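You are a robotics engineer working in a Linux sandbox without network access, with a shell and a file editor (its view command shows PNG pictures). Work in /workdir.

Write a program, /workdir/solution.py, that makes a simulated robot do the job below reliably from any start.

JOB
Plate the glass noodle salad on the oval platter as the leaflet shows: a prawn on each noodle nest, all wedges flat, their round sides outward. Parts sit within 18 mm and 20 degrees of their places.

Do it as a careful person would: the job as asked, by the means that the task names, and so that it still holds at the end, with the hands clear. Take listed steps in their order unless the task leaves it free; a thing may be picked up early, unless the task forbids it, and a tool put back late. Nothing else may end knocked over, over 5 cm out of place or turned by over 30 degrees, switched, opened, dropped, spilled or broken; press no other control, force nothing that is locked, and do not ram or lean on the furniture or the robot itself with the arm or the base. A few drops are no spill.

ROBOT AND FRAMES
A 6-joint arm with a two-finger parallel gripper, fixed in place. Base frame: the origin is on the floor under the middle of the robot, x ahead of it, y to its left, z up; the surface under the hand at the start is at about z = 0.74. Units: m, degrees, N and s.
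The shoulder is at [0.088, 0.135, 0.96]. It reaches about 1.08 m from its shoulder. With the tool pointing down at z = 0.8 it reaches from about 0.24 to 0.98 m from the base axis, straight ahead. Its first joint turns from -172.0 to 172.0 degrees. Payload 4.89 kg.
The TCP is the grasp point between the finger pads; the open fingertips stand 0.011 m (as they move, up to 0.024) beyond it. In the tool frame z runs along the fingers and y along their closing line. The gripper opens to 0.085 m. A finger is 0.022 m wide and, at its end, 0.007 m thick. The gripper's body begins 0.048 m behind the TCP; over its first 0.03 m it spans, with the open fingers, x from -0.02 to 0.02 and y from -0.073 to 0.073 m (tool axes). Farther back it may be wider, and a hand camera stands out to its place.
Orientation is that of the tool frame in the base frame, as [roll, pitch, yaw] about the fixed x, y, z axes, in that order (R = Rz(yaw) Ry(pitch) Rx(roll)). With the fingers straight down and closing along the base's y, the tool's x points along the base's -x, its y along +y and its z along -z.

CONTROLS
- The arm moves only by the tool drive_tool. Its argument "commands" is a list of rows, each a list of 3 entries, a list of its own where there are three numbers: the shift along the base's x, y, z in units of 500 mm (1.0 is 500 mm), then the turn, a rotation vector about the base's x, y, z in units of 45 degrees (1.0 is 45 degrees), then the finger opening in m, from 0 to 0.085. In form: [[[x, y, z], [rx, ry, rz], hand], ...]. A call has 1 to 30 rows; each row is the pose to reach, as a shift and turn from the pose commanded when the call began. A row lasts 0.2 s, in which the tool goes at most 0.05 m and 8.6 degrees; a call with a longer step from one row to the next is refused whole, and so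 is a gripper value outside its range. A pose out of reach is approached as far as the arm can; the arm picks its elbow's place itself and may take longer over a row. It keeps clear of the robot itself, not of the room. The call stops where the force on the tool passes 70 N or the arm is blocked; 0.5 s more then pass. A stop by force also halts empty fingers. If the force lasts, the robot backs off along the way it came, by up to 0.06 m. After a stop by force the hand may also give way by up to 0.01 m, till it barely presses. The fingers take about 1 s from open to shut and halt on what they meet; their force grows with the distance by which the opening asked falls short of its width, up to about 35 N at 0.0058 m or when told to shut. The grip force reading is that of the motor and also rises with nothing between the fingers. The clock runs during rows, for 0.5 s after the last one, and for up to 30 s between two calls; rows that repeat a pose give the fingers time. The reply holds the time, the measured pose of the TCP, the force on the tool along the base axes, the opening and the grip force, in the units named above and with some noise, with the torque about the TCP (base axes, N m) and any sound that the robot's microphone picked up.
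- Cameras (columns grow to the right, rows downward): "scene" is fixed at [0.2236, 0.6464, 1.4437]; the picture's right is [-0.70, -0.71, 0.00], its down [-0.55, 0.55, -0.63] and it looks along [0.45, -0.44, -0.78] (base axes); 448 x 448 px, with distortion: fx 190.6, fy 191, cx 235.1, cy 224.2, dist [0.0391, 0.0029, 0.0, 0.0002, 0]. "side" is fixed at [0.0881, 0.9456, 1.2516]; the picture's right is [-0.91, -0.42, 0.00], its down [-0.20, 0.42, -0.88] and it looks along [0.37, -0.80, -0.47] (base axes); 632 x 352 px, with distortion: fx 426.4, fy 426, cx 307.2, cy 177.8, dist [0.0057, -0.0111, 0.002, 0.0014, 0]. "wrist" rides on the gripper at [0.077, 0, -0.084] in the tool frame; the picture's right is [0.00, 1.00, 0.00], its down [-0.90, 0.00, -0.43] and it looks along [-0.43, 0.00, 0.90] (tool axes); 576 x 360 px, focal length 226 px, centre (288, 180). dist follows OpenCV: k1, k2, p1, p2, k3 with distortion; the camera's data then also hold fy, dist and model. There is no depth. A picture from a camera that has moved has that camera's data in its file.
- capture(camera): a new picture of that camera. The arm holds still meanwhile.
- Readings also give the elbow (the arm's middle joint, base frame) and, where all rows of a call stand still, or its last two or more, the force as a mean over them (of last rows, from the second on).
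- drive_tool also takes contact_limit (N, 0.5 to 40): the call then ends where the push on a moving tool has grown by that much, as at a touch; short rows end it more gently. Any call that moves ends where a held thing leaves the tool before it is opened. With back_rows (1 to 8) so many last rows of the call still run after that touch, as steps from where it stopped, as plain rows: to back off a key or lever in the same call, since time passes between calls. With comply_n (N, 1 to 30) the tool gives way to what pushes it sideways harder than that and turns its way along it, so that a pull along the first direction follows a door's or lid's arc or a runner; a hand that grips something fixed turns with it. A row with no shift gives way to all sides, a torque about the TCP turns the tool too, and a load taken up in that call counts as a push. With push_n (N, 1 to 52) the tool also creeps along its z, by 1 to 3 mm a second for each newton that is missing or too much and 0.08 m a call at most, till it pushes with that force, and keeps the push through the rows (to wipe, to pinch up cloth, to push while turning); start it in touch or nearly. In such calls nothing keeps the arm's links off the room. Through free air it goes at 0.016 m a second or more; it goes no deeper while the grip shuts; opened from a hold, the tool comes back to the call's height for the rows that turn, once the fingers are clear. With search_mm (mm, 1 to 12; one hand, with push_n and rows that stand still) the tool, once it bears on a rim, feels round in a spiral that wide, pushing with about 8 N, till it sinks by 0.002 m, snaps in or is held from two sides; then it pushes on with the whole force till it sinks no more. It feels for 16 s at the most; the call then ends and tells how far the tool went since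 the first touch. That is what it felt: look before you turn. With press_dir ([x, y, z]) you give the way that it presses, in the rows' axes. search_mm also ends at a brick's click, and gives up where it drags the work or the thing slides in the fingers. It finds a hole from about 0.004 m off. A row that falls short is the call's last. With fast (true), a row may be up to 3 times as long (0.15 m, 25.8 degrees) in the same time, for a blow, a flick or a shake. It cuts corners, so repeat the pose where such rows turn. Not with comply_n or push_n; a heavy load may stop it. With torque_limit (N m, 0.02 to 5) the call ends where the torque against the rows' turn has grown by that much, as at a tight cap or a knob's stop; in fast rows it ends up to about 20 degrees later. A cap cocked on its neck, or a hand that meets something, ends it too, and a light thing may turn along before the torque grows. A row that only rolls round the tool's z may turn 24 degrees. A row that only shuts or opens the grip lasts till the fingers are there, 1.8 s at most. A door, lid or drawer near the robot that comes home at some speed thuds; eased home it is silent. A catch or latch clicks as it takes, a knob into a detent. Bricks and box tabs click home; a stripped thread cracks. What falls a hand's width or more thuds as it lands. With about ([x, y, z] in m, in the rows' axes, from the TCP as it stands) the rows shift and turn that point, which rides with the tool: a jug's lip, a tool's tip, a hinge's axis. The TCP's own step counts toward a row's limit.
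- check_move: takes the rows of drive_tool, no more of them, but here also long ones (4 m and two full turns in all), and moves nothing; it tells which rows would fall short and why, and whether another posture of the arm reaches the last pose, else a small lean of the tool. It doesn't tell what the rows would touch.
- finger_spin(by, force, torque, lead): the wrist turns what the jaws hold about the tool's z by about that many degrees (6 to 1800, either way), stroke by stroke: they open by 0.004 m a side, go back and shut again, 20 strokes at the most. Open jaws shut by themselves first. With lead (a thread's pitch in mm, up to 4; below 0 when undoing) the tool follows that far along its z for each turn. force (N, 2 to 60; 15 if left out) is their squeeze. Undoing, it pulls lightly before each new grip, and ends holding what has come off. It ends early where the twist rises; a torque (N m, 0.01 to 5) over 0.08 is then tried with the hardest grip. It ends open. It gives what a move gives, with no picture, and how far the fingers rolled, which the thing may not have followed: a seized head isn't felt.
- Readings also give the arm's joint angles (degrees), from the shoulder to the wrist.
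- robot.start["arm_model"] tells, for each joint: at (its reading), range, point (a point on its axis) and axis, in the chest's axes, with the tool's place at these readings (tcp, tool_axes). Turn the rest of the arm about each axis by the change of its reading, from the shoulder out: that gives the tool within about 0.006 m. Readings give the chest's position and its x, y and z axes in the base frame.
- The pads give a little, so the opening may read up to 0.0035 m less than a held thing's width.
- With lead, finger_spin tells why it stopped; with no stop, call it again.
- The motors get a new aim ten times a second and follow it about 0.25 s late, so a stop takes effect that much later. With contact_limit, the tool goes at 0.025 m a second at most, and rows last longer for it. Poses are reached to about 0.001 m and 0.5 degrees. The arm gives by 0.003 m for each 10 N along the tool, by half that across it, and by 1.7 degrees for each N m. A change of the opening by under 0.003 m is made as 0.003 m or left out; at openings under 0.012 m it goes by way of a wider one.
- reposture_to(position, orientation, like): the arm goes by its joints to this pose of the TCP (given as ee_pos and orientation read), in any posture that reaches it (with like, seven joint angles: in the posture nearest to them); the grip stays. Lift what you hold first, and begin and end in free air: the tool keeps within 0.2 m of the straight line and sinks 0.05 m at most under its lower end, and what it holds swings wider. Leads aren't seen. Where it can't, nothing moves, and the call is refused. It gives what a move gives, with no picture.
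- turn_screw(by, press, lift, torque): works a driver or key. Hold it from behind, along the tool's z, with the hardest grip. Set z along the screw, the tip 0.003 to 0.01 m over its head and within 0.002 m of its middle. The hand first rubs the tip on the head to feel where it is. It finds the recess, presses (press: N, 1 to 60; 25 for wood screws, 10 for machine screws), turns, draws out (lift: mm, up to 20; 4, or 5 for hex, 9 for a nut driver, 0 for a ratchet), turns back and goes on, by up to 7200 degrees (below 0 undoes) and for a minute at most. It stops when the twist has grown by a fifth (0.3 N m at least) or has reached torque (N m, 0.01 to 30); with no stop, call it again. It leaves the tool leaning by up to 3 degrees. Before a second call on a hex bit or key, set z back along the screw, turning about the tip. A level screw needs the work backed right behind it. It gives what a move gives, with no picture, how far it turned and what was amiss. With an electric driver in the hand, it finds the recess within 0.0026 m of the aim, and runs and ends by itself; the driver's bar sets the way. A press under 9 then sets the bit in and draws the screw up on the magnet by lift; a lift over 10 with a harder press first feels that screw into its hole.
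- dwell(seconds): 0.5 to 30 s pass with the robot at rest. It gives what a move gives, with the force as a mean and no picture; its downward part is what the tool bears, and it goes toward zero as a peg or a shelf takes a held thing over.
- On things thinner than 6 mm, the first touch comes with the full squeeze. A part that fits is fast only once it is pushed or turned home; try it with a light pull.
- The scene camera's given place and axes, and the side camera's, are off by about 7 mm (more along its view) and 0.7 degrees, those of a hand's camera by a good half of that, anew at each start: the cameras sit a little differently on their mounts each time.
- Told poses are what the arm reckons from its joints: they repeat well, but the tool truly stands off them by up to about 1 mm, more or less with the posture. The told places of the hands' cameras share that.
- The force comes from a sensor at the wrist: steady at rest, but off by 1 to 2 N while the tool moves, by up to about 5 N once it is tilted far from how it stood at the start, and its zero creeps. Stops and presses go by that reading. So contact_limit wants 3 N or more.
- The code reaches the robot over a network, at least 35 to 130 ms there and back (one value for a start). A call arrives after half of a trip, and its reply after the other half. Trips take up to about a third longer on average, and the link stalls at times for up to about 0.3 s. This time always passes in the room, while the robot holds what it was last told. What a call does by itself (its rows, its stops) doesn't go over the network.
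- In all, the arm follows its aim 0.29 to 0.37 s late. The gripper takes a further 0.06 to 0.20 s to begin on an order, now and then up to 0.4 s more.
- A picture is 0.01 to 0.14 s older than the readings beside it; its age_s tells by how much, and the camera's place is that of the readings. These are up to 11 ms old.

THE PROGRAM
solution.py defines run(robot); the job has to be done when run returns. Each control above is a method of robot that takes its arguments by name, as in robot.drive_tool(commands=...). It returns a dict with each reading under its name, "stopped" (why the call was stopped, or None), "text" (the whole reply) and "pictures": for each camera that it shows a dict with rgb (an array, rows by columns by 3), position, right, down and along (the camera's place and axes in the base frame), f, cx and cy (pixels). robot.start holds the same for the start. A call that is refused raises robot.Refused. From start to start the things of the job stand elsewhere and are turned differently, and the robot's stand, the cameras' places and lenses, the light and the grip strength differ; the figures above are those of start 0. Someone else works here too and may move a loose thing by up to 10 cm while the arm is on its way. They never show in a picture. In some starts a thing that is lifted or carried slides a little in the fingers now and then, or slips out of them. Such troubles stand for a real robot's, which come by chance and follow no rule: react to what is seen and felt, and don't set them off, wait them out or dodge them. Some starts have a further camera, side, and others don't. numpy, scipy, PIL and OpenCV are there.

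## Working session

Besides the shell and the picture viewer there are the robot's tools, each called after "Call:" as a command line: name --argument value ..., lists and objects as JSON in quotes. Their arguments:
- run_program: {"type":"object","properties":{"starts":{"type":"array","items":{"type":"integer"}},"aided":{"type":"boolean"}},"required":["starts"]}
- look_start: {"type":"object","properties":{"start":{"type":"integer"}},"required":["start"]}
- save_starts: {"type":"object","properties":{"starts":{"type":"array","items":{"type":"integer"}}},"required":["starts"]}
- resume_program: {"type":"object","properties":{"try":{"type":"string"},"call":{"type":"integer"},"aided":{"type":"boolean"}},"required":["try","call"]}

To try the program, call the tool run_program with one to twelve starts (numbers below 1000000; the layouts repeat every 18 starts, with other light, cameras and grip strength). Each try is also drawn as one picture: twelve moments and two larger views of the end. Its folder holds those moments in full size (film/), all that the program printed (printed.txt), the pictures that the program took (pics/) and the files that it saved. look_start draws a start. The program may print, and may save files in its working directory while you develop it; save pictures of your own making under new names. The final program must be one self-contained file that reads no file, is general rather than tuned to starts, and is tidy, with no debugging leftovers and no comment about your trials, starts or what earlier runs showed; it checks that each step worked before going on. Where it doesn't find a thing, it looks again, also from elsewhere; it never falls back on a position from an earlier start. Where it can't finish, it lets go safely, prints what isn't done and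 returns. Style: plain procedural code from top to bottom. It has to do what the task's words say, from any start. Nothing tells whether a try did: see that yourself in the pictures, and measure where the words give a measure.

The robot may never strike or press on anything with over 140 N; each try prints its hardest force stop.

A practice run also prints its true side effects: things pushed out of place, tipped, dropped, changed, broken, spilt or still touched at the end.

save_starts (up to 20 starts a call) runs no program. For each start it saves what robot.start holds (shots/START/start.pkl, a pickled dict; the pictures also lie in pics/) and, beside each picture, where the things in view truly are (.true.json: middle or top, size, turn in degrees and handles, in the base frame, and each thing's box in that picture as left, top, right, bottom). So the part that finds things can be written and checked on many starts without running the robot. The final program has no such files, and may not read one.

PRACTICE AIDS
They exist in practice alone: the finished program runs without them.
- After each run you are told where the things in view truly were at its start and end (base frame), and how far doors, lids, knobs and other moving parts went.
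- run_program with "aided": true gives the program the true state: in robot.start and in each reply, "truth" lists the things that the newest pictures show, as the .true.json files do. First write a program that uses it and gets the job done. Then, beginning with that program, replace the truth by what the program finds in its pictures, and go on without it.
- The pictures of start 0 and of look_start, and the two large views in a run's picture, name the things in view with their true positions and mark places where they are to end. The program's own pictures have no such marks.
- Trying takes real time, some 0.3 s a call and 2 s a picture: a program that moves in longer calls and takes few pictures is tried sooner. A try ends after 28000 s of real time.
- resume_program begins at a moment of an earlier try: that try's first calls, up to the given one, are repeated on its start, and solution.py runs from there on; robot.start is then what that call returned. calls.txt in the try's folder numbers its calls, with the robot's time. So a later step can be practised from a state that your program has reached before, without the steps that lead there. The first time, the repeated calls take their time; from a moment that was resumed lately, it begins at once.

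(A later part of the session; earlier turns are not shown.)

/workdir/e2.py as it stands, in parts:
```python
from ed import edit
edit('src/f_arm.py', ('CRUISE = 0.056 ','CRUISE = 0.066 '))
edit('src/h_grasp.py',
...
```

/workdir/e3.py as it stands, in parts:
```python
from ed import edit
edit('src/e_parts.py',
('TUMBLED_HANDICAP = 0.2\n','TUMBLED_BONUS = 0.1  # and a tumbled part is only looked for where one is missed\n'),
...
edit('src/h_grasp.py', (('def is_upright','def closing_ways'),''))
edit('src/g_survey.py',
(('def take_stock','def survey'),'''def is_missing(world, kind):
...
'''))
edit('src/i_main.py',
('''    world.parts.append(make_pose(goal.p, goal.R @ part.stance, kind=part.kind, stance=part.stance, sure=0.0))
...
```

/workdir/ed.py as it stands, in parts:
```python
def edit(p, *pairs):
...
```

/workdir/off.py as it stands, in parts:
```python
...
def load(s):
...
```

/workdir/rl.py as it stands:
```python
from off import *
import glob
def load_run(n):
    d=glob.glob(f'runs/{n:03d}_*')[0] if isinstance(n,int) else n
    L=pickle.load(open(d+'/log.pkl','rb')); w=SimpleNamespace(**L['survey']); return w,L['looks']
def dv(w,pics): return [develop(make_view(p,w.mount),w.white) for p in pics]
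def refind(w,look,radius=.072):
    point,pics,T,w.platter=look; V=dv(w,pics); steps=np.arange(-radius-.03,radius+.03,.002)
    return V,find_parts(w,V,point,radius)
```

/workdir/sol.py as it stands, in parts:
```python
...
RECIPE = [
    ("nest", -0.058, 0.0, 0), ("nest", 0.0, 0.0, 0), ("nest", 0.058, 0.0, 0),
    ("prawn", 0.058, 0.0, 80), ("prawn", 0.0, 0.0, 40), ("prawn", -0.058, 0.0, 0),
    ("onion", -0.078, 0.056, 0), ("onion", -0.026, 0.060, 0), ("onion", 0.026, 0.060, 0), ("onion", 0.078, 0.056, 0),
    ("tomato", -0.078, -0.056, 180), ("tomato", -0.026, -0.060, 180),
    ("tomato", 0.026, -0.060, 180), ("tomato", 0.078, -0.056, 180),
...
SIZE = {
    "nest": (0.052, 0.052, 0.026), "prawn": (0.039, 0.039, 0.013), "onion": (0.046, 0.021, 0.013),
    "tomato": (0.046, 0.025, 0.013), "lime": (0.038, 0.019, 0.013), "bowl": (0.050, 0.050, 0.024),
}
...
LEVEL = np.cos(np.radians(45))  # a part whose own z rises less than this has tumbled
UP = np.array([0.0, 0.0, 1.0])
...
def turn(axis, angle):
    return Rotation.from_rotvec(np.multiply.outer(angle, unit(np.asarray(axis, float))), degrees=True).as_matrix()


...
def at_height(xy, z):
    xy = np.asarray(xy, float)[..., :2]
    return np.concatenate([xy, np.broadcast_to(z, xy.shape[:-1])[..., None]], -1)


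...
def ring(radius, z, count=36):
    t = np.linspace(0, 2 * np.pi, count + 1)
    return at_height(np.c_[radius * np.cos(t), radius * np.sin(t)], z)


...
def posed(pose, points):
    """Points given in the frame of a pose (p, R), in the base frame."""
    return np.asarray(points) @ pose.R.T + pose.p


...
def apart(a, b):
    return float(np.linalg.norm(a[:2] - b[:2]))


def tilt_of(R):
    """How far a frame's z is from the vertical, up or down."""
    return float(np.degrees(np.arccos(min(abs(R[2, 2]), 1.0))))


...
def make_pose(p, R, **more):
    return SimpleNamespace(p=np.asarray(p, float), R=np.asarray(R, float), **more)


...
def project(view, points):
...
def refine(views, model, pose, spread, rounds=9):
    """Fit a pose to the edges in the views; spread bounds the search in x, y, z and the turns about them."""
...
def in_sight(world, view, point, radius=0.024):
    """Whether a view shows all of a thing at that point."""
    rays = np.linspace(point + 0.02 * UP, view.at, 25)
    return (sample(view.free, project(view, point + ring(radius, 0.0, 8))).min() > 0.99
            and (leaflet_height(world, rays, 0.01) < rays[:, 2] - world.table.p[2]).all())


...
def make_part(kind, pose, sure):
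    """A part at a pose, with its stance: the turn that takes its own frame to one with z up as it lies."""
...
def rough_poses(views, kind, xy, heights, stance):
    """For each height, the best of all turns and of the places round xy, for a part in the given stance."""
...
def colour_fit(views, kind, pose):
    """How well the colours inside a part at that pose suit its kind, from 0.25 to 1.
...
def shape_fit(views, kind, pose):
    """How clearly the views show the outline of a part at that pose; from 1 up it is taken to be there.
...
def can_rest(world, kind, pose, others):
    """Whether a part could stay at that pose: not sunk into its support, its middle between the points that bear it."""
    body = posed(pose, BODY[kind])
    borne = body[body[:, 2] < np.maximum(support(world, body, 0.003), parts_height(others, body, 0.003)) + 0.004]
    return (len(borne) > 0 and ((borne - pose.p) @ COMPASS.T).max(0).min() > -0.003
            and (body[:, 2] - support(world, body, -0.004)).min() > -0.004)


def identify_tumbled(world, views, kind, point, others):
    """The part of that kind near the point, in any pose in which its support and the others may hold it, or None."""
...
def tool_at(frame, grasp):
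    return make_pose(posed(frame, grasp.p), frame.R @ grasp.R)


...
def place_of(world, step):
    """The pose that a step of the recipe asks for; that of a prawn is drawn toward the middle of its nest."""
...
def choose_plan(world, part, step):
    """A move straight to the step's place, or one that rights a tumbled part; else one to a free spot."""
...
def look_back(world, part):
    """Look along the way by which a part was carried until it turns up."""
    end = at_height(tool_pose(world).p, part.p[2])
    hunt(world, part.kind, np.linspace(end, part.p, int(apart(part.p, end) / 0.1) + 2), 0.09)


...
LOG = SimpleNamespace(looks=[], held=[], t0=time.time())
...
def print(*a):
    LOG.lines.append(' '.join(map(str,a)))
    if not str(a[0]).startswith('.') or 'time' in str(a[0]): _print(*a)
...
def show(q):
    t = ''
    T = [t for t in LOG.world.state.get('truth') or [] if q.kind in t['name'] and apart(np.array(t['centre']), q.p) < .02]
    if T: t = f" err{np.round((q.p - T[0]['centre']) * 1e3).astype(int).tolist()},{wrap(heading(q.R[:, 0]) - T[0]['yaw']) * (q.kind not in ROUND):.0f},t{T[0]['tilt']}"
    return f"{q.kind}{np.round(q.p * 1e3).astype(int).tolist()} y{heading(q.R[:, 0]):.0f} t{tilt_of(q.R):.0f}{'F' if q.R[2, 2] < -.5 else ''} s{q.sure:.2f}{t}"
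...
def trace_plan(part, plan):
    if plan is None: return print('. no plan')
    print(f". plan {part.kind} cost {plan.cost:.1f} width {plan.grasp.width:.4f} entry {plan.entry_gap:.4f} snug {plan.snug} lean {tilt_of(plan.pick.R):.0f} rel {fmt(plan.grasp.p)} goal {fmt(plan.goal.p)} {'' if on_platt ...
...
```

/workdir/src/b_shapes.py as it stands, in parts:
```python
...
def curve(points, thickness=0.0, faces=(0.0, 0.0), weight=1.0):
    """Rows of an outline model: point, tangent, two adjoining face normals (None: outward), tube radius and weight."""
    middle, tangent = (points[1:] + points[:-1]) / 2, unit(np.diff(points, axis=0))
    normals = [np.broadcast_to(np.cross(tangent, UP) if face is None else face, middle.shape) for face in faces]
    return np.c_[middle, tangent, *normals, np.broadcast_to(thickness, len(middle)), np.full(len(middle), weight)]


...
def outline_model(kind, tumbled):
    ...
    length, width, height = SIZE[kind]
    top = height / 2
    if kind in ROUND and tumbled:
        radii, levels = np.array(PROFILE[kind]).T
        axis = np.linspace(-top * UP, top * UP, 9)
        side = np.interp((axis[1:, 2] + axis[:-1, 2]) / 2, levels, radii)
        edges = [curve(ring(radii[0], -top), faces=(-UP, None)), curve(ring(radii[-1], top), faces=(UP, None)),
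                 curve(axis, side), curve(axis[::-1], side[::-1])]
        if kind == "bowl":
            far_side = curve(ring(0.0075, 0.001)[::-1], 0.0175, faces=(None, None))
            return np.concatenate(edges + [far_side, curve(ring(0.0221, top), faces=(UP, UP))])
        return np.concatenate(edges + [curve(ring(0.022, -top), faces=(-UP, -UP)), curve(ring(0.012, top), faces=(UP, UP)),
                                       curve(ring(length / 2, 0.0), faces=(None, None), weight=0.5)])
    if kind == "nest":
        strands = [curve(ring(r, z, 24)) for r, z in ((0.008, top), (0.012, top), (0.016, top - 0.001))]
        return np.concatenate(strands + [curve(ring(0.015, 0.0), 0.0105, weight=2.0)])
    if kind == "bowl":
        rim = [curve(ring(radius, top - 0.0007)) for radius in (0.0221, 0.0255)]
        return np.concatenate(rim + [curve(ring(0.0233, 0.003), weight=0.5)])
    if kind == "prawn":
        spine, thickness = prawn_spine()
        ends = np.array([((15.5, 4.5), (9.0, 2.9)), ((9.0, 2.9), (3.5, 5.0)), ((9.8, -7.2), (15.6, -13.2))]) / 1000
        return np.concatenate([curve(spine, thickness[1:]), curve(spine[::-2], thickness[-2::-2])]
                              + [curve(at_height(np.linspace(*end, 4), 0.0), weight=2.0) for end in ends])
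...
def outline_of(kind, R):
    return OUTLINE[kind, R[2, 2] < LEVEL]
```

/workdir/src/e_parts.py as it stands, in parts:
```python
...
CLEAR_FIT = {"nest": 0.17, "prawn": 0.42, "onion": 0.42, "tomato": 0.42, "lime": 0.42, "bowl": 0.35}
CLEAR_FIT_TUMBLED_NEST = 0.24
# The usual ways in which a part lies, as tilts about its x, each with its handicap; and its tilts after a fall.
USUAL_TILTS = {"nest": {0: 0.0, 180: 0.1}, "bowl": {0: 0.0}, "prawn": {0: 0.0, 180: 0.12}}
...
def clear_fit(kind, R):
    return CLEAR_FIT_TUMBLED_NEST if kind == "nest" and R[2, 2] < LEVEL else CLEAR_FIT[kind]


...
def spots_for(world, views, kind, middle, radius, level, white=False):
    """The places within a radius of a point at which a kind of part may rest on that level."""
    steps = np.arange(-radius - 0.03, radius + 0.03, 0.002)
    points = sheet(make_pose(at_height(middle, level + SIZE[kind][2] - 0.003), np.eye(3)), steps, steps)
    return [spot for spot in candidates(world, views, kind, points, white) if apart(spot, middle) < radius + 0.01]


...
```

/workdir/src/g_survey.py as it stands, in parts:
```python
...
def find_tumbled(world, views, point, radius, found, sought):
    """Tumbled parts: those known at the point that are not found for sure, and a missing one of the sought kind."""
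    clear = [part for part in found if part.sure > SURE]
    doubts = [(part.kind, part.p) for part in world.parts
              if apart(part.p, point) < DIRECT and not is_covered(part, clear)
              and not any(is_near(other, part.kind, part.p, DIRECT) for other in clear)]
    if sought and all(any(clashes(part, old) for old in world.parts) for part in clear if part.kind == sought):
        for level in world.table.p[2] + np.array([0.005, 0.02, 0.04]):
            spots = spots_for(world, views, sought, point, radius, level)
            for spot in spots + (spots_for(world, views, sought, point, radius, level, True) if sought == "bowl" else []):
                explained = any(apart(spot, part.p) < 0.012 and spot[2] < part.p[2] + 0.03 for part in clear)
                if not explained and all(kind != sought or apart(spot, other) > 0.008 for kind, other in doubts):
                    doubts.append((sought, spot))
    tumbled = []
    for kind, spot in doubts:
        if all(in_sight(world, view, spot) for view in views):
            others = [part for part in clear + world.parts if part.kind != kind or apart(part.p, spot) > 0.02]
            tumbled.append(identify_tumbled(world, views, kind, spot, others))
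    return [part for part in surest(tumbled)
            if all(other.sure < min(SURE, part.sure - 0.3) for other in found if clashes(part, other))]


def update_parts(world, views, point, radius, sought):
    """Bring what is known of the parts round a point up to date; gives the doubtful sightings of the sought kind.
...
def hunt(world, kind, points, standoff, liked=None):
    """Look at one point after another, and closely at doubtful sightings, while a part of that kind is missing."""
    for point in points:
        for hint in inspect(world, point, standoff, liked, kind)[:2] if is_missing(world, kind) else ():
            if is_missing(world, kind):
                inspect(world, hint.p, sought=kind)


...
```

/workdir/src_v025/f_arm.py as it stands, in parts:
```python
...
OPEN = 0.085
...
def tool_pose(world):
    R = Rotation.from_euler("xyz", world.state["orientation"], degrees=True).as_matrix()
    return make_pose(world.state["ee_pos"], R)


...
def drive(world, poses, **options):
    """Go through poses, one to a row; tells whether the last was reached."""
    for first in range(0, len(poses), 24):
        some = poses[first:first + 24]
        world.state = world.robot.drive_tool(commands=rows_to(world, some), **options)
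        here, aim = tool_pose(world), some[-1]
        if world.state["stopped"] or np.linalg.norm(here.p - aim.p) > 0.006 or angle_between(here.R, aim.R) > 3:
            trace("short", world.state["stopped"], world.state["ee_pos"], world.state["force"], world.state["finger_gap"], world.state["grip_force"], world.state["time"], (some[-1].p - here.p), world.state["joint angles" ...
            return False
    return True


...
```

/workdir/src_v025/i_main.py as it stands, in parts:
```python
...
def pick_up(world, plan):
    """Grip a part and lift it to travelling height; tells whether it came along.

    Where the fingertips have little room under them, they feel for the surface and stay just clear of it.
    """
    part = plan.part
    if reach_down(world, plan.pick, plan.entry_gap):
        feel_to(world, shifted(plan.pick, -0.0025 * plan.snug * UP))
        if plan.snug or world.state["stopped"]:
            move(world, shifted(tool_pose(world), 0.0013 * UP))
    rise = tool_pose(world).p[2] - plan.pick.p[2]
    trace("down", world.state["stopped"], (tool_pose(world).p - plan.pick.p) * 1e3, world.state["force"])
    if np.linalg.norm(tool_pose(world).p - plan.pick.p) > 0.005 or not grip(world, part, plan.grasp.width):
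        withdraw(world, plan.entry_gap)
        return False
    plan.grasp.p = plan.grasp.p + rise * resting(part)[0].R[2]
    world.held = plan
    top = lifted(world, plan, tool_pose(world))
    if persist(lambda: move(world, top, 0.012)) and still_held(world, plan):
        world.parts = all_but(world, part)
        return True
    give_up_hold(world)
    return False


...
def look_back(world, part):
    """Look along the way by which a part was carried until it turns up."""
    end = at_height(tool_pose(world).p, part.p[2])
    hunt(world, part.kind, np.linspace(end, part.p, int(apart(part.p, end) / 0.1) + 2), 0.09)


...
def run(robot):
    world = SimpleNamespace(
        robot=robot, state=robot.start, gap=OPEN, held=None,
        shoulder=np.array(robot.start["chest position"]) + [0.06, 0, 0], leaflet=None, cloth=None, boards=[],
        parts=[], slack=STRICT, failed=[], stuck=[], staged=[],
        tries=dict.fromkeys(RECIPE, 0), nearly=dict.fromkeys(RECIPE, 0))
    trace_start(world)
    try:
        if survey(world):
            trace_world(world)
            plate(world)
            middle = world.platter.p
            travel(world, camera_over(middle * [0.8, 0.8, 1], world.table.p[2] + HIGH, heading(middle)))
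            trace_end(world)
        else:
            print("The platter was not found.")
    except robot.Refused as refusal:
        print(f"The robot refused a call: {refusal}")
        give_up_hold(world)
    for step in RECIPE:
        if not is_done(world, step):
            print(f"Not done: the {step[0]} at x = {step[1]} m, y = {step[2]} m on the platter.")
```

```bash
cd /workdir && cat > e4.py <<'EOF'
from ed import edit
edit('src/b_shapes.py',
('''        if kind == "bowl":
            far_side = curve(ring(0.0075, 0.001)[::-1], 0.0175, faces=(None, None))
            return np.concatenate(edges + [far_side, curve(ring(0.0221, top), faces=(UP, UP))])
        return np.concatenate(edges + [curve(ring(0.022, -top), faces=(-UP, -UP)), curve(ring(0.012, top), faces=(UP, UP)),
                                       curve(ring(length / 2, 0.0), faces=(None, None), weight=0.5)])
''','''        if kind == "bowl":
            edges += [curve(ring(0.0075, 0.001)[::-1], 0.0175, faces=(None, None)),
                      curve(ring(0.0221, top), faces=(UP, UP))]
        else:
            edges += [curve(ring(0.022, -top), faces=(-UP, -UP)), curve(ring(0.012, top), faces=(UP, UP)),
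                      curve(ring(length / 2, 0.0), faces=(None, None), weight=0.5)]
        return np.concatenate(edges)
'''))
edit('src/e_parts.py',
('''CLEAR_FIT_TUMBLED_NEST = 0.24
''','''CLEAR_FIT_TUMBLED = {**CLEAR_FIT, "nest": 0.24, "bowl": 0.40}
'''),
('''    return CLEAR_FIT_TUMBLED_NEST if kind == "nest" and R[2, 2] < LEVEL else CLEAR_FIT[kind]
''','''    return (CLEAR_FIT_TUMBLED if R[2, 2] < LEVEL else CLEAR_FIT)[kind]
'''))
edit('src/g_survey.py',
('''            spots = spots_for(world, views, sought, point, radius, level)
            for spot in spots + (spots_for(world, views, sought, point, radius, level, True) if sought == "bowl" else []):
''','''            spots = spots_for(world, views, sought, point, radius, level)
            if sought == "bowl":
                spots += spots_for(world, views, sought, point, radius, level, white=True)
            for spot in spots:
'''))
edit('src/f_arm.py',
('''        here, aim = tool_pose(world), some[-1]
''','''        here, aim = tool_pose(world), some[-1]
        if "left the tool" in (world.state["stopped"] or ""):
            world.losses.append(here.p)
'''))
edit('src/i_main.py',
('''    """Look along the way by which a part was carried until it turns up."""
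    end = at_height(tool_pose(world).p, part.p[2])
    hunt(world, part.kind, np.linspace(end, part.p, int(apart(part.p, end) / 0.1) + 2), 0.09)
''','''    """Look where a part was felt to slip out, and back to where it came from, until it turns up."""
    end = tool_pose(world).p
    way = np.linspace(end, part.p, int(apart(part.p, end) / 0.1) + 2)
    hunt(world, part.kind, at_height([*world.losses[-1:], *way], part.p[2]), 0.09)
'''),
('''    world.held = plan
''','''    world.held, world.losses = plan, []
'''),
('''        robot=robot, state=robot.start, gap=OPEN, held=None,
''','''        robot=robot, state=robot.start, gap=OPEN, held=None, losses=[],
'''))
EOF
python3 e4.py && ./build.sh && sed -n 236,252p runs/033_start236/trace.txt | cut -c1-260; awk '$2>850 && $2<875' runs/033_start236/calls.txt | tr '\n' ';'
```

```text
. placed [0.2376, -0.2664, 0.4] None [-0.4, 0.1, 0.8] 1.5
. platter [-0.2359, -0.7921, 0.0] 0.2513 82
. look31 lime[504, -33, 752] y-176 t0 s1.43 | lime[547, -31, 752] y-178 t0 s1.77 | tomato[466, 4, 752] y94 t0 s1.78 | onion[557, -19, 752] y-104 t0 s0.71 | nest[525, 25, 759] y0 t0 s1.16 | prawn[521, 29, 779] y-9 t0 s1.55
. step ('bowl', -0.115, 0.0, 0) 1 820.9
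. look32 bowl[395, -333, 762] y0 t0 s1.77
. plan bowl cost 1.3 width 0.0500 entry 0.0630 snug False lean 0 rel [-0.0, 0.0, 0.016] goal [0.5081, 0.1998, 0.7585] 
. down None [0.2852, -0.2836, -0.2667] [-0.3, 0.1, 1.2]
. grip 0.047 0.0492 [19.5]
. held bowl None f19.8 []
. way [[408, -149, 88], [-187, -108, 88], [-115, 0, 88]]
. short stopped in row 24: the held thing left the tool; the commanded pose is now the measured one [0.4409, 0.2384, 0.8341] [-0.5, -0.2, 0.1] 0.048 1.2 857.2 [-0.0002, -0.0003, -0.0004] [14.7, 10.7, 0.0, 129.6, 140.2, 90.1, -90.3] []
. way [[-158, -64, 88], [-115, 0, 88]]
. held bowl 0.34 f0.0 []
. placed [-0.6, -0.4, -0.4128] None [-0.2, 0.0, 0.6] 0.1
The bowl did not get to its place.
. platter [-0.1808, -0.2332, 0.0] 0.1352 101
. look33 prawn[513, 145, 779] y-87 t0 s1.68 | tomato[455, 159, 752] y94 t0 s1.67 | onion[567, 169, 752] y-84 t0 s1.52 | prawn[476, 114, 779] y-40 t0 s0.77
719 851.7 s drive_tool;720 857.2 s drive_tool;721 857.4 s check_move;722 859.9 s drive_tool;723 861.0 s dwell;724 862.0 s dwell;725 862.2 s capture;726 866.4 s drive_tool;727 867.5 s drive_tool;728 869.3 s drive_tool;729 870.8 s drive_tool;730 871.0 s check_move;731 872.0 s drive_tool;732 872.1 s capture;733 872.2 s check_move;734 873.3 s drive_tool;735 873.4 s capture;
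```

```bash
cd /workdir && cat > exp/mk_cup.py <<'EOF'
import pickle, zlib, base64, sys
sys.path.insert(0,'/workdir')
L=pickle.load(open('/workdir/runs/033_start236/log.pkl','rb'))
S={k:v for k,v in L['survey'].items() if k not in ('pictures','state')}
S['platter']=L['looks'][32][3]
blob=base64.b64encode(zlib.compress(pickle.dumps(S))).decode()
print(f'''
# ---- dev only: go on from the moment after the cup was lost
def survey(world):
    import zlib, base64
    vars(world).update(pickle.loads(zlib.decompress(base64.b64decode("{blob}"))))
    world.views=[]; world.gap=0.052; world.parts=[]
    for step in RECIPE[:-1]: world.parts.append(make_part(step[0], place_of(world, step), 1.5))
    world.losses=[np.array([0.4409, 0.2384, 0.8341])]
    look_back(world, make_pose([.395,-.333,.762], np.eye(3), kind='bowl'))
    return True
''')
EOF
export OMP_NUM_THREADS=1 OPENBLAS_NUM_THREADS=1; python3 exp/mk_cup.py > exp/cup.py; wc -c exp/cup.py; cat sol.py exp/cup.py > solution.py
cat > t62.py <<'EOF'
from rl import *
w,L=load_run('runs/033_start236')
f,rb=pickle.load(open('data/cup.pkl','rb')); T=make_pose(f.p-.012*f.R[:,2],f.R@turn([1,0,0],180)); print(T.p)
class Rb:
    class Refused(Exception): pass
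    def check_move(self,commands): return dict(text='ok')
w.robot=Rb(); w.parts=[]; w.platter=L[32][3]
for step in RECIPE[:-1]: w.parts.append(make_part(step[0], place_of(w, step), 1.5))
part=make_part('bowl',T,1.5); w.parts.append(part)
t=time.time(); plan=choose_plan(w,part,RECIPE[-1]); print(time.time()-t)
LOG.world=w
trace_plan(part,plan); print(LOG.lines[-1]); print(np.degrees(np.arccos((plan.goal.R@part.stance)[2,2])), tilt_of(tool_at(plan.goal,plan.grasp).R))
EOF
python3 t62.py
```

```text
6488 exp/cup.py
[0.4043943  0.26180264 0.75876095]
1.303682804107666
. plan bowl cost 11.3 width 0.0500 entry 0.0630 snug False lean 44 rel [-0.0106, 0.0061, 0.0113] goal [0.5183, 0.3351, 0.7786] STAGE
58.00000000021202 70.999999999929
```

Call:
resume_program --try "033_start236" --call 729

```text
start 236: the program ran to its end; ended at 2326 s after 623 calls; force stops 0; side effects: none; picture: runs/034_start236/film.png
truly, at the start (base frame, m): oval platter middle [0.516, 0.084, 0.751], turned -86.0 degrees; glass noodle nest middle [0.338, -0.145, 0.763], turned -146.0 degrees; prawn middle [0.574, -0.176, 0.757], turned 122.0 degrees; glass noodle nest middle [0.456, -0.196, 0.763], turned -64.0 degrees; prawn middle [0.524, -0.272, 0.757], turned 116.0 degrees; glass noodle nest middle [0.691, -0.312, 0.753], turned -162.0 degrees; prawn middle [0.657, -0.144, 0.752], turned 90.0 degrees; tomato wedge middle [0.332, 0.064, 0.746], turned 145.0 degrees; onion wedge middle [0.39, 0.461, 0.756], turned 35.0 degrees; tomato wedge middle [0.452, 0.33, 0.756], turned -107.0 degrees; onion wedge middle [0.441, 0.39, 0.756], turned 29.0 degrees; tomato wedge middle [0.537, 0.357, 0.756], turned 43.0 degrees; onion wedge middle [0.528, 0.42, 0.756],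 turned -107.0 degrees; tomato wedge middle [0.758, 0.439, 0.746], turned 116.0 degrees; onion wedge middle [0.6, 0.462, 0.756], turned -173.0 degrees; lime wedge middle [0.481, -0.345, 0.756], turned 113.0 degrees
truly, at the end (base frame, m): oval platter middle [0.516, 0.084, 0.751], turned -86.0 degrees; glass noodle nest middle [0.511, 0.143, 0.759], turned -154.0 degrees; prawn middle [0.521, 0.028, 0.779], turned -6.0 degrees; glass noodle nest middle [0.517, 0.085, 0.759], turned -74.0 degrees; prawn middle [0.513, 0.144, 0.779], turned -87.0 degrees; glass noodle nest middle [0.523, 0.026, 0.759], turned -158.0 degrees; prawn middle [0.516, 0.087, 0.779], turned -41.0 degrees; tomato wedge middle [0.455, 0.158, 0.752], turned 94.0 degrees; onion wedge middle [0.577, 0.012, 0.752], turned -86.0 degrees; tomato wedge middle [0.455, 0.108, 0.752], turned 94.0 degrees; onion wedge middle [0.567, 0.167, 0.752], turned -86.0 degrees; tomato wedge middle [0.458, 0.054, 0.752], turned 94.0 degrees; onion wedge middle [0.575, 0.114, 0.752], turned -86.0 degrees; tomato wedge middle [0.466, 0.003, 0.752], turned 94.0 degrees; onion wedge middle [0.578, 0.063, 0.752], turned -86.0 degrees; lime wedge middle [0.547, -0.031, 0.752], turned -176.0 degrees
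The bowl did not come up.
Looking for another bowl.
Looking for another bowl.
. time 2326.2 real 2634
Not done: the bowl at x = -0.115 m, y = 0.0 m on the platter.
```

```bash
cd /workdir && cut -c1-300 runs/034_start236/trace.txt | head -40
```

```text
. look0 bowl[405, 262, 758] y164 t14F s1.50 | tomato[455, 159, 752] y94 t0 s1.77
. table [0.3621, -0.2313, 0.5715, -0.6615, 0.7474] boards ['[0.2287, 0.3092]', '[0.309, 0.188]'] leaflet [0.7199, 0.076, 0.74]
. step ('bowl', -0.115, 0.0, 0) 1 874.6
. look1 bowl[405, 262, 758] y174 t14F s1.64
. plan bowl cost 11.2 width 0.0500 entry 0.0630 snug False lean 38 rel [0.0061, -0.0106, 0.0113] goal [0.5183, 0.3351, 0.7786] STAGE
. down None [-0.4518, -0.3358, 0.4401] [-0.7, 0.7, -1.9]
. grip 0.047 0.0484 [3.7]
. grip 0.0466 0.0484 [19.7]
. grip 0.0462 0.0484 [19.5]
. short stopped in row 6: the held thing left the tool; the commanded pose is now the measured one [0.3993, 0.2696, 0.838] [-0.6, 1.1, -2.3] 0.0456 0.0 921.9 [0.0001, 0.0001, 0.0002] [39.9, 18.4, 0.0, 126.4, 137.0, 126.8, 110.7] []
. held bowl 0.68 f0.0 []
. placed [0.1, 0.0, 0.1607] None [-0.6, 0.4, -1.5] 0.1
The bowl did not come up.
. look2 onion[390, 323, 756] y-6 t0 s0.90
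. look3 onion[391, 322, 756] y-13 t0 s0.92
. step ('bowl', -0.115, 0.0, 0) 2 940.1
Looking for another bowl.
. platter [-0.1311, -0.0669, 0.0] 0.1282 114
. look4 prawn[513, 146, 779] y-86 t0 s1.54 | tomato[455, 159, 752] y95 t0 s1.57 | onion[567, 168, 752] y-86 t0 s1.62
. stock nest[512, 143, 759] y-86 t0 s1.50 | nest[516, 85, 759] y-86 t0 s1.50 | nest[520, 27, 759] y-86 t0 s1.50 | prawn[520, 27, 778] y-6 t0 s1.50 | prawn[516, 85, 778] y-46 t0 s1.50 | onion[567, 167, 752] y-86 t0 s1.50 | onion[574, 115, 752] y-86 t0 s1.50 | onion[578, 63, 752] y-86 t0 s1.50 | onion
. platter [-0.2973, 0.0499, 0.0] 0.0835 170
. look5 tomato[455, 160, 752] y94 t0 s1.54 | lime[436, 145, 752] y133 t0 s0.83 | prawn[513, 146, 779] y-84 t0 s1.65 | prawn[520, 143, 753] y-23 t0 s0.74 | tomato[455, 110, 752] y94 t0 s1.51 | onion[567, 169, 752] y-85 t0 s1.47 | prawn[516, 88, 779] y-37 t0 s1.52
. platter [-0.0069, 0.2145, 0.0] 0.0422 113
. look6 onion[567, 169, 752] y-86 t0 s1.39 | prawn[513, 146, 779] y-85 t0 s1.63 | onion[575, 116, 752] y-86 t0 s1.54 | prawn[516, 88, 779] y-37 t0 s1.59
. platter [-0.2648, 0.073, 0.0] 0.0337 181
. look7 tomato[459, 55, 752] y94 t0 s1.48 | tomato[455, 110, 752] y94 t0 s1.51 | prawn[516, 88, 779] y-36 t0 s1.63 | lime[435, 66, 756] y92 t90 s0.72 | prawn[521, 29, 779] y-7 t0 s1.66 | prawn[513, 146, 779] y-86 t0 s1.72 | prawn[525, 21, 753] y46 t0 s0.74
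. platter [-0.1118, -0.2383, 0.0] 0.107 141
. look8 onion[578, 64, 752] y-86 t0 s1.35 | onion[575, 115, 752] y-86 t0 s1.61 | prawn[516, 88, 779] y-40 t0 s1.73 | prawn[521, 29, 779] y-8 t0 s1.67 | prawn[513, 146, 779] y-87 t0 s1.73 | onion[577, 13, 752] y-85 t0 s1.58 | prawn[521, 158, 753] y-85 t0 s0.75
. platter [-0.3242, -0.3351, 0.0] 0.0267 145
. look9 lime[504, -33, 752] y-176 t0 s1.48 | tomato[466, 4, 752] y94 t0 s1.51 | prawn[521, 29, 779] y-9 t0 s1.60 | lime[546, -30, 752] y-176 t0 s1.41 | prawn[525, 34, 753] y11 t0 s0.73 | tomato[458, 55, 752] y94 t0 s1.66 | nest[516, 83, 759] y0 t0 s0.73
. platter [-0.1099, -0.2696, 0.0] 0.0601 115
. look10 lime[547, -30, 752] y-176 t0 s1.58 | onion[577, 13, 752] y-86 t0 s1.61 | prawn[521, 29, 779] y-7 t0 s1.59 | prawn[524, 33, 753] y12 t0 s0.73 | lime[504, -33, 752] y-177 t0 s1.63 | onion[579, 64, 752] y-86 t0 s1.56 | nest[516, 83, 759] y0 t0 s0.99
. look11 
. look12 
. look13 tomato[467, 4, 752] y94 t0 s1.55 | bowl[472, 3, 771] y105 t75 s0.92 | tomato[459, 56, 752] y94 t0 s1.60 | lime[441, 82, 753] y152 t0 s0.71 | lime[503, -33, 752] y-176 t0 s1.23 | tomato[455, 110, 752] y93 t0 s1.58
. platter [-0.4444, -0.1224, 0.0] 0.0287 154
. look14 tomato[466, 4, 752] y94 t0 s1.63 | lime[504, -33, 752] y-177 t0 s1.67 | tomato[458, 55, 752] y94 t0 s1.64 | prawn[521, 29, 779] y-4 t0 s1.58 | prawn[527, 33, 753] y60 t0 s0.79
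. look15 tomato[455, 159, 752] y95 t0 s1.40 | onion[383, 290, 757] y160 t0 s0.81 | tomato[455, 109, 752] y94 t0 s1.71
. look16 
. look17 
```

View /workdir/runs/034_start236/film.png

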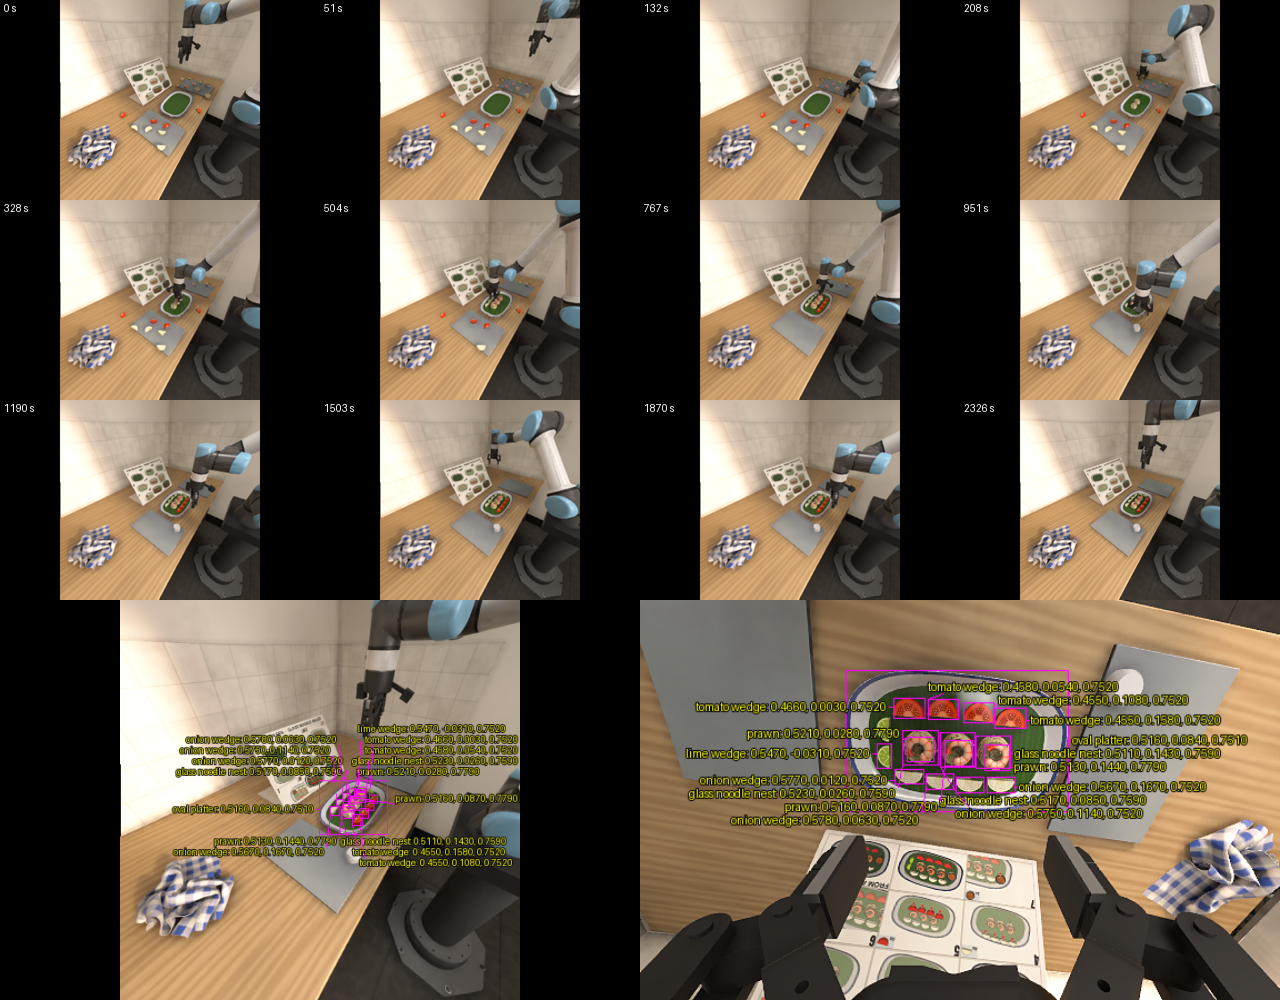

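```bash
cd /workdir && export OMP_NUM_THREADS=1 OPENBLAS_NUM_THREADS=1; ls runs/034_start236/pics | head -16; cat > t63.py <<'EOF'
from rl import *
w,L=load_run('runs/034_start236')
rows=[]
for i in (1,2,3):
    rows.append(np.hstack([p['rgb'] for p in L[i][1]]))
    print(i,L[i][0])
import glob
im=np.vstack(rows)
from PIL import Image
Image.fromarray(im).save('pics/a.png')
EOF
python3 t63.py; grep -n "bowl\[" runs/034_start236/trace.txt | grep -o -E "^[0-9]+:\. [a-z0-9]+|bowl\[[^|]*" | tr '\n' ' ' | cut -c1-3000
```

```text
1001_wrist.json
1001_wrist.png
1004_wrist.json
1004_wrist.png
1007_wrist.json
1007_wrist.png
1010_wrist.json
1010_wrist.png
1013_wrist.json
1013_wrist.png
1016_wrist.json
1016_wrist.png
1020_wrist.json
1020_wrist.png
1023_wrist.json
1023_wrist.png
1 [0.40455799 0.26161388 0.75827109]
2 [0.40454826 0.26176594 0.75821471]
3 [0.40454826 0.26176594 0.75821471]
1:. look0 bowl[405, 262, 758] y164 t14F s1.50  4:. look1 bowl[405, 262, 758] y174 t14F s1.64 35:. look13 bowl[472, 3, 771] y105 t75 s0.92  44:. look20 bowl[502, 16, 802] y96 t88 s0.71  53:. look27 bowl[621, -140, 773] y-3 t63 s0.74  57:. look31 bowl[620, 467, 769] y-3 t62 s0.81 89:. look53 bowl[472, 3, 772] y106 t76 s0.93  108:. look69 bowl[621, 469, 773] y-4 t62 s0.80 
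```

View /workdir/pics/a.png

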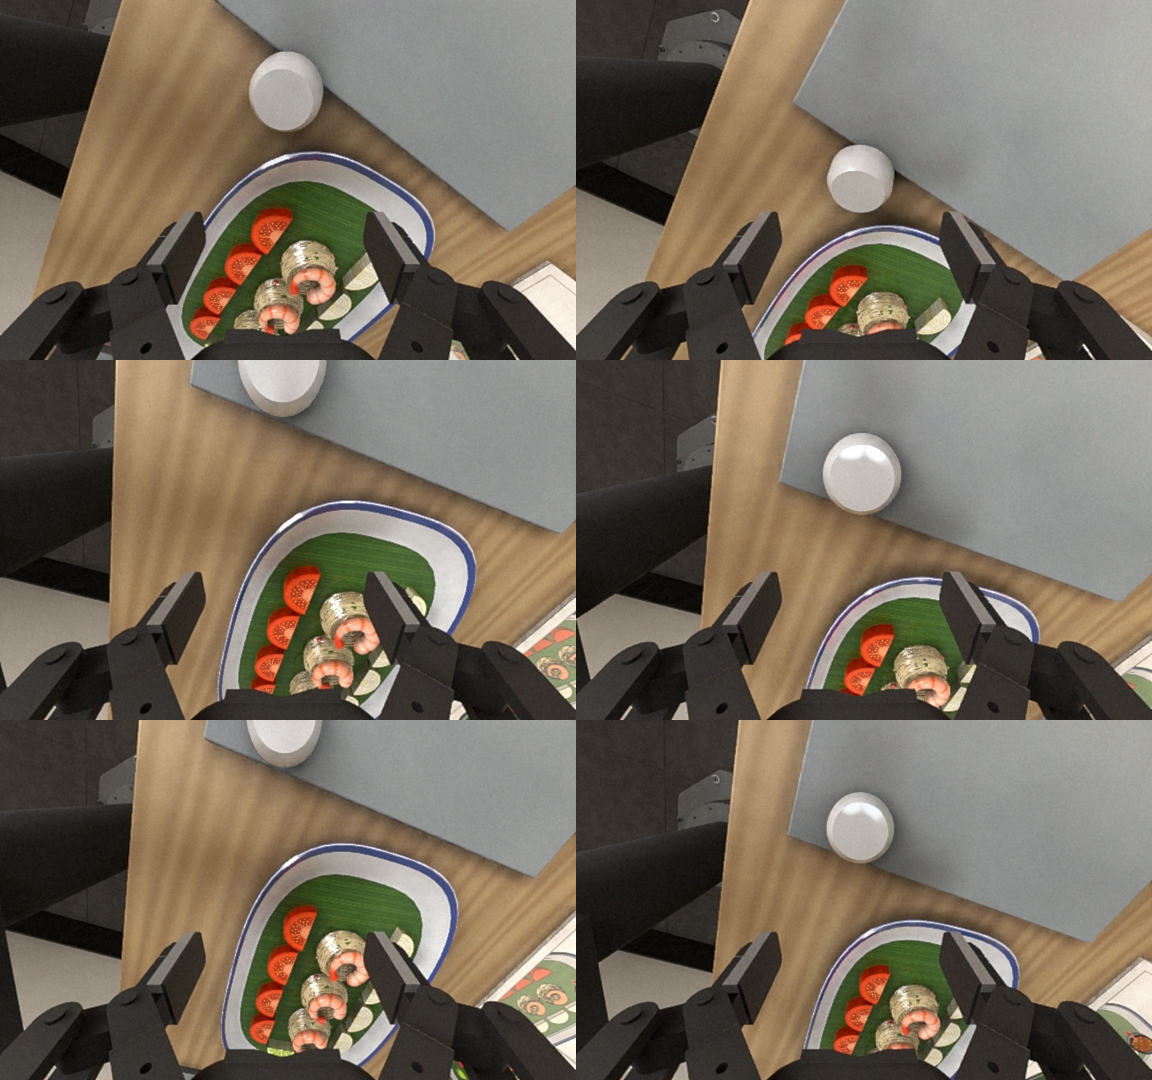

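```bash
cd /workdir && export OMP_NUM_THREADS=1 OPENBLAS_NUM_THREADS=1; cat > t64.py <<'EOF'
from rl import *
w,L=load_run('runs/034_start236')
V=dv(w,[L[2][1][1],L[3][1][1]])
R=turn([1,0,0],180)
T=rough_poses(V,'bowl',np.array([.39,.31]),np.array([.762]),R)[0]
T=refine(V,outline_of('bowl',R),T,[.002,.002,0,0,0,0]); print(T.p,T.score,shape_fit(V,'bowl',T),colour_fit(V,'bowl',T), can_rest(w,'bowl',T,[]))
pickle.dump(T,open('data/cup2.pkl','wb'))
for i,(pt,pics,_,w.platter) in enumerate(L):
    if i<2 or apart(pt,T.p)>.2: continue
    V=dv(w,pics); so=.065 if i==2 else .09 if i<11 else .15; radius=.02+.8*so
    vis=[in_sight(w,v,T.p) for v in V]
    w.parts=[]
    sp=[round(apart(s,T.p),3) for level in w.table.p[2]+np.array([.005,.02,.04]) for s in spots_for(w,V,'bowl',pt,radius,level,True) if apart(s,T.p)<.05]
    r=identify_tumbled(w,V,'bowl',T.p,[]) if all(vis) else None
    print(i,round(apart(pt,T.p),3),radius,vis,[round(shape_fit([v],'bowl',T),2) for v in V],round(colour_fit(V,'bowl',T),2),sp,r and (np.round((r.p-T.p)*1e3),round(r.sure,2),round(tilt_of(r.R))),flush=True)
EOF
python3 t64.py
```

```text
[0.38852454 0.30823377 0.762     ] 0.5615386768344882 1.4038466920862203 1.0 True
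2 0.049 0.07200000000000001 [np.False_, np.True_] [np.float64(0.75), np.float64(1.37)] 1.0 [0.005, 0.007, 0.012] None
3 0.049 0.092 [np.False_, np.True_] [np.float64(0.69), np.float64(1.44)] 1.0 [0.004, 0.007, 0.011] None
4 0.161 0.092 [np.False_, np.True_] [np.float64(0.0), np.float64(0.8)] 1.0 [] None
5 0.15 0.092 [np.False_, np.True_] [np.float64(0.0), np.float64(0.79)] 1.0 [] None
15 0.126 0.13999999999999999 [np.True_, np.False_] [np.float64(1.38), np.float64(0.28)] 1.0 [0.006, 0.006, 0.017] None
16 0.08 0.13999999999999999 [np.False_, np.True_] [np.float64(0.81), np.float64(1.31)] 1.0 [0.006, 0.008, 0.046, 0.014, 0.046] None
22 0.169 0.13999999999999999 [np.False_, np.True_] [np.float64(0.01), np.float64(1.27)] 1.0 [] None
23 0.138 0.13999999999999999 [np.False_, np.False_] [np.float64(0.0), np.float64(0.28)] 1.0 [0.019, 0.022, 0.026] None
44 0.161 0.13999999999999999 [np.True_, np.False_] [np.float64(1.06), np.float64(0.5)] 1.0 [] None
45 0.15 0.13999999999999999 [np.False_, np.True_] [np.float64(0.0), np.float64(0.69)] 1.0 [0.034, 0.032, 0.024] None
55 0.126 0.13999999999999999 [np.True_, np.False_] [np.float64(1.39), np.float64(0.27)] 1.0 [0.005, 0.006, 0.017] None
56 0.08 0.13999999999999999 [np.False_, np.True_] [np.float64(0.77), np.float64(1.31)] 1.0 [0.004, 0.008, 0.046, 0.014] None
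61 0.169 0.13999999999999999 [np.False_, np.True_] [np.float64(0.02), np.float64(1.2)] 1.0 [] None
62 0.138 0.13999999999999999 [np.False_, np.False_] [np.float64(0.0), np.float64(0.22)] 1.0 [0.019, 0.022, 0.027] None
85 0.163 0.13999999999999999 [np.False_, np.True_] [np.float64(0.25), np.float64(0.98)] 1.0 [] None
87 0.161 0.13999999999999999 [np.False_, np.False_] [np.float64(0.0), np.float64(0.53)] 1.0 [0.025] None
```

```bash
cd /workdir && awk '$2>905 && $2<940' runs/034_start236/calls.txt | tr '\n' ';'; ls runs/034_start236/pics | sort -n | grep png | head -8
```

```text
752 906.3 s drive_tool;753 907.6 s drive_tool;754 908.6 s dwell;755 909.7 s dwell;756 911.2 s drive_tool;757 912.3 s drive_tool;758 913.3 s dwell;759 914.4 s dwell;760 915.9 s drive_tool;761 917.4 s drive_tool;762 918.5 s dwell;763 919.6 s dwell;764 921.9 s drive_tool;765 922.8 s drive_tool;766 923.9 s dwell;767 924.9 s dwell;768 925.0 s capture;769 928.0 s drive_tool;770 929.2 s drive_tool;771 930.7 s drive_tool;772 932.0 s drive_tool;773 932.1 s check_move;774 934.0 s drive_tool;775 934.1 s capture;776 934.2 s check_move;777 935.3 s drive_tool;778 935.3 s capture;779 937.7 s check_move;780 938.8 s drive_tool;781 938.9 s capture;782 939.0 s check_move;784_wrist.png
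787_wrist.png
793_wrist.png
796_wrist.png
820_wrist.png
827_wrist.png
830_wrist.png
833_wrist.png
```

```bash
cd /workdir && export OMP_NUM_THREADS=1 OPENBLAS_NUM_THREADS=1; cat > t65.py <<'EOF'
from rl import *
from PIL import Image
import json
w,L=load_run('runs/034_start236')
im=np.array(Image.open('runs/034_start236/pics/820_wrist.png').convert('RGB')); J=json.load(open('runs/034_start236/pics/820_wrist.json')); print(J)
J['rgb']=im
v=dv(w,[J])[0]
T=pickle.load(open('data/cup2.pkl','rb'))
out=cv2.resize(im,None,fx=2,fy=2,interpolation=cv2.INTER_CUBIC)
for p,c in ((T.p,(255,0,0)),(np.array([.4046,.2617,.758]),(0,255,0))):
    q=project(v,p[None])[0]*2; cv2.circle(out,tuple(int(a) for a in q),5,c,2)
Image.fromarray(out).save('pics/a.png')
EOF
python3 t65.py
```

```text
{'position': [0.3531, 0.3731, 0.8583], 'right': [0.9141, 0.3963, 0.0862], 'down': [0.1123, -0.4514, 0.8852], 'along': [0.3897, -0.7995, -0.4572], 'f': 226.1, 'cx': 288.0, 'cy': 180.0, 'age_s': 0.047}
```

View /workdir/pics/a.png

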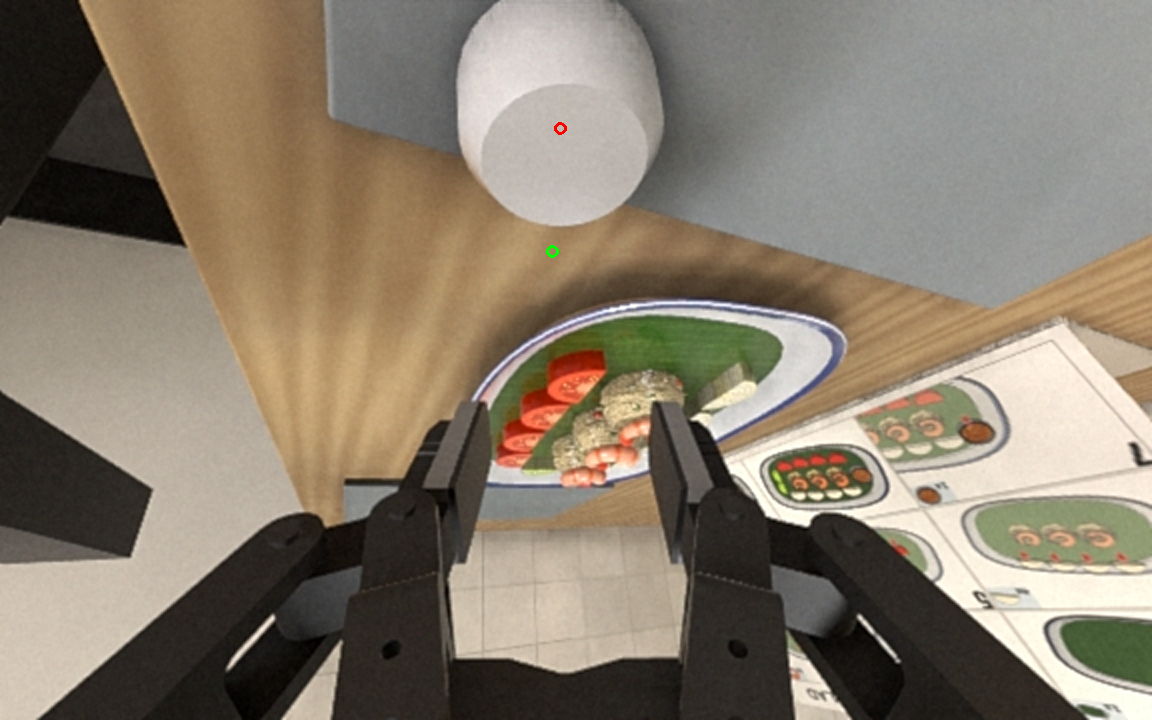

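```bash
cd /workdir && export OMP_NUM_THREADS=1 OPENBLAS_NUM_THREADS=1; cat > e4.py <<'EOF'
from ed import edit
edit('src/g_survey.py',
('''    """Tumbled parts: those known at the point that are not found for sure, and a missing one of the sought kind."""
''','''    """Tumbled parts: those known at the point that are not found for sure, and a missing one of the sought kind.

    One that is not in sight in all the views stays doubtful.
    """
'''),
('''        if all(in_sight(world, view, spot) for view in views):
            others = [part for part in clear + world.parts if part.kind != kind or apart(part.p, spot) > 0.02]
            tumbled.append(identify_tumbled(world, views, kind, spot, others))
''','''        seeing = [view for view in views if in_sight(world, view, spot)]
        others = [part for part in clear + world.parts if part.kind != kind or apart(part.p, spot) > 0.02]
        part = identify_tumbled(world, seeing, kind, spot, others) if seeing else None
        if part is not None and len(seeing) < len(views):
            part.sure = min(part.sure, 0.8 + part.sure / 10)
        tumbled.append(part)
'''))
EOF
python3 e4.py && ./build.sh && cat > t66.py <<'EOF'
from rl import *
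w,L=load_run('runs/034_start236')
T=pickle.load(open('data/cup2.pkl','rb')); LOG.world=w; w.state={}
for i in (3,4,11,12,13,14,15,16,17,18,19,20,21,22,23):
    pt,pics,_,w.platter=L[i]
    w.parts=[make_part(step[0], make_pose(posed(w.platter,[step[1],step[2],SIZE[step[0]][2]/2+.026*(step[0]=='prawn')]),w.platter.R@turn(UP,step[3])), 1.5) for step in RECIPE[:-1]]
    V=dv(w,pics); so=.09 if i<11 else .065 if i==14 else .15; radius=.02+.8*so
    t=time.time(); h=update_parts(w,V,pt,radius,'bowl')
    print(i,round(apart(pt,T.p),3),[(np.round((q.p-T.p)*1e3).tolist(),round(np.degrees(np.arccos(q.R[2,2]))),round(float(q.sure),2)) for q in h],[show(q) for q in w.parts if q.kind=='bowl'],round(time.time()-t,1),flush=True)
EOF
python3 t66.py
```

```text
3 0.049 [] [] 11.9
4 0.161 [([183.0, -185.0, 17.0], 69, 0.75)] [] 39.8
11 0.724 [([-124.0, -744.0, 0.0], 74, 0.85), ([-30.0, -663.0, 10.0], 93, 0.75)] [] 24.3
12 0.525 [([-37.0, -634.0, 12.0], 100, 0.89), ([-32.0, -467.0, 13.0], 90, 0.82)] [] 17.6
13 0.325 [([84.0, -305.0, 9.0], 105, 0.92), ([72.0, -260.0, 20.0], 125, 0.91), ([-46.0, -462.0, 11.0], 80, 0.89), ([-115.0, -447.0, 5.0], 89, 0.8)] [] 46.9
14 0.316 [] [] 33.2
15 0.126 [([70.0, -191.0, 13.0], 120, 0.9)] [] 46.2
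16 0.08 [([-8.0, 8.0, 14.0], 89, 0.75)] [] 24.5
17 0.277 [] [] 18.0
18 0.733 [([227.0, -662.0, 18.0], 117, 0.71)] [] 23.6
19 0.536 [([215.0, -469.0, 16.0], 108, 0.86)] [] 28.6
20 0.344 [([75.0, -207.0, 9.0], 130, 0.91), ([114.0, -292.0, 40.0], 92, 0.71)] [] 62.9
21 0.314 [([75.0, -206.0, 9.0], 122, 0.9), ([174.0, -248.0, 4.0], 148, 0.9), ([87.0, -309.0, 8.0], 94, 0.85)] [] 100.1
22 0.169 [([78.0, -242.0, 13.0], 123, 0.91), ([75.0, -143.0, 11.0], 110, 0.9), ([178.0, -140.0, 18.0], 104, 0.84), ([214.0, -24.0, 17.0], 110, 0.73)] [] 69.5
23 0.138 [([-26.0, 120.0, 19.0], 114, 0.84)] [] 25.0
```

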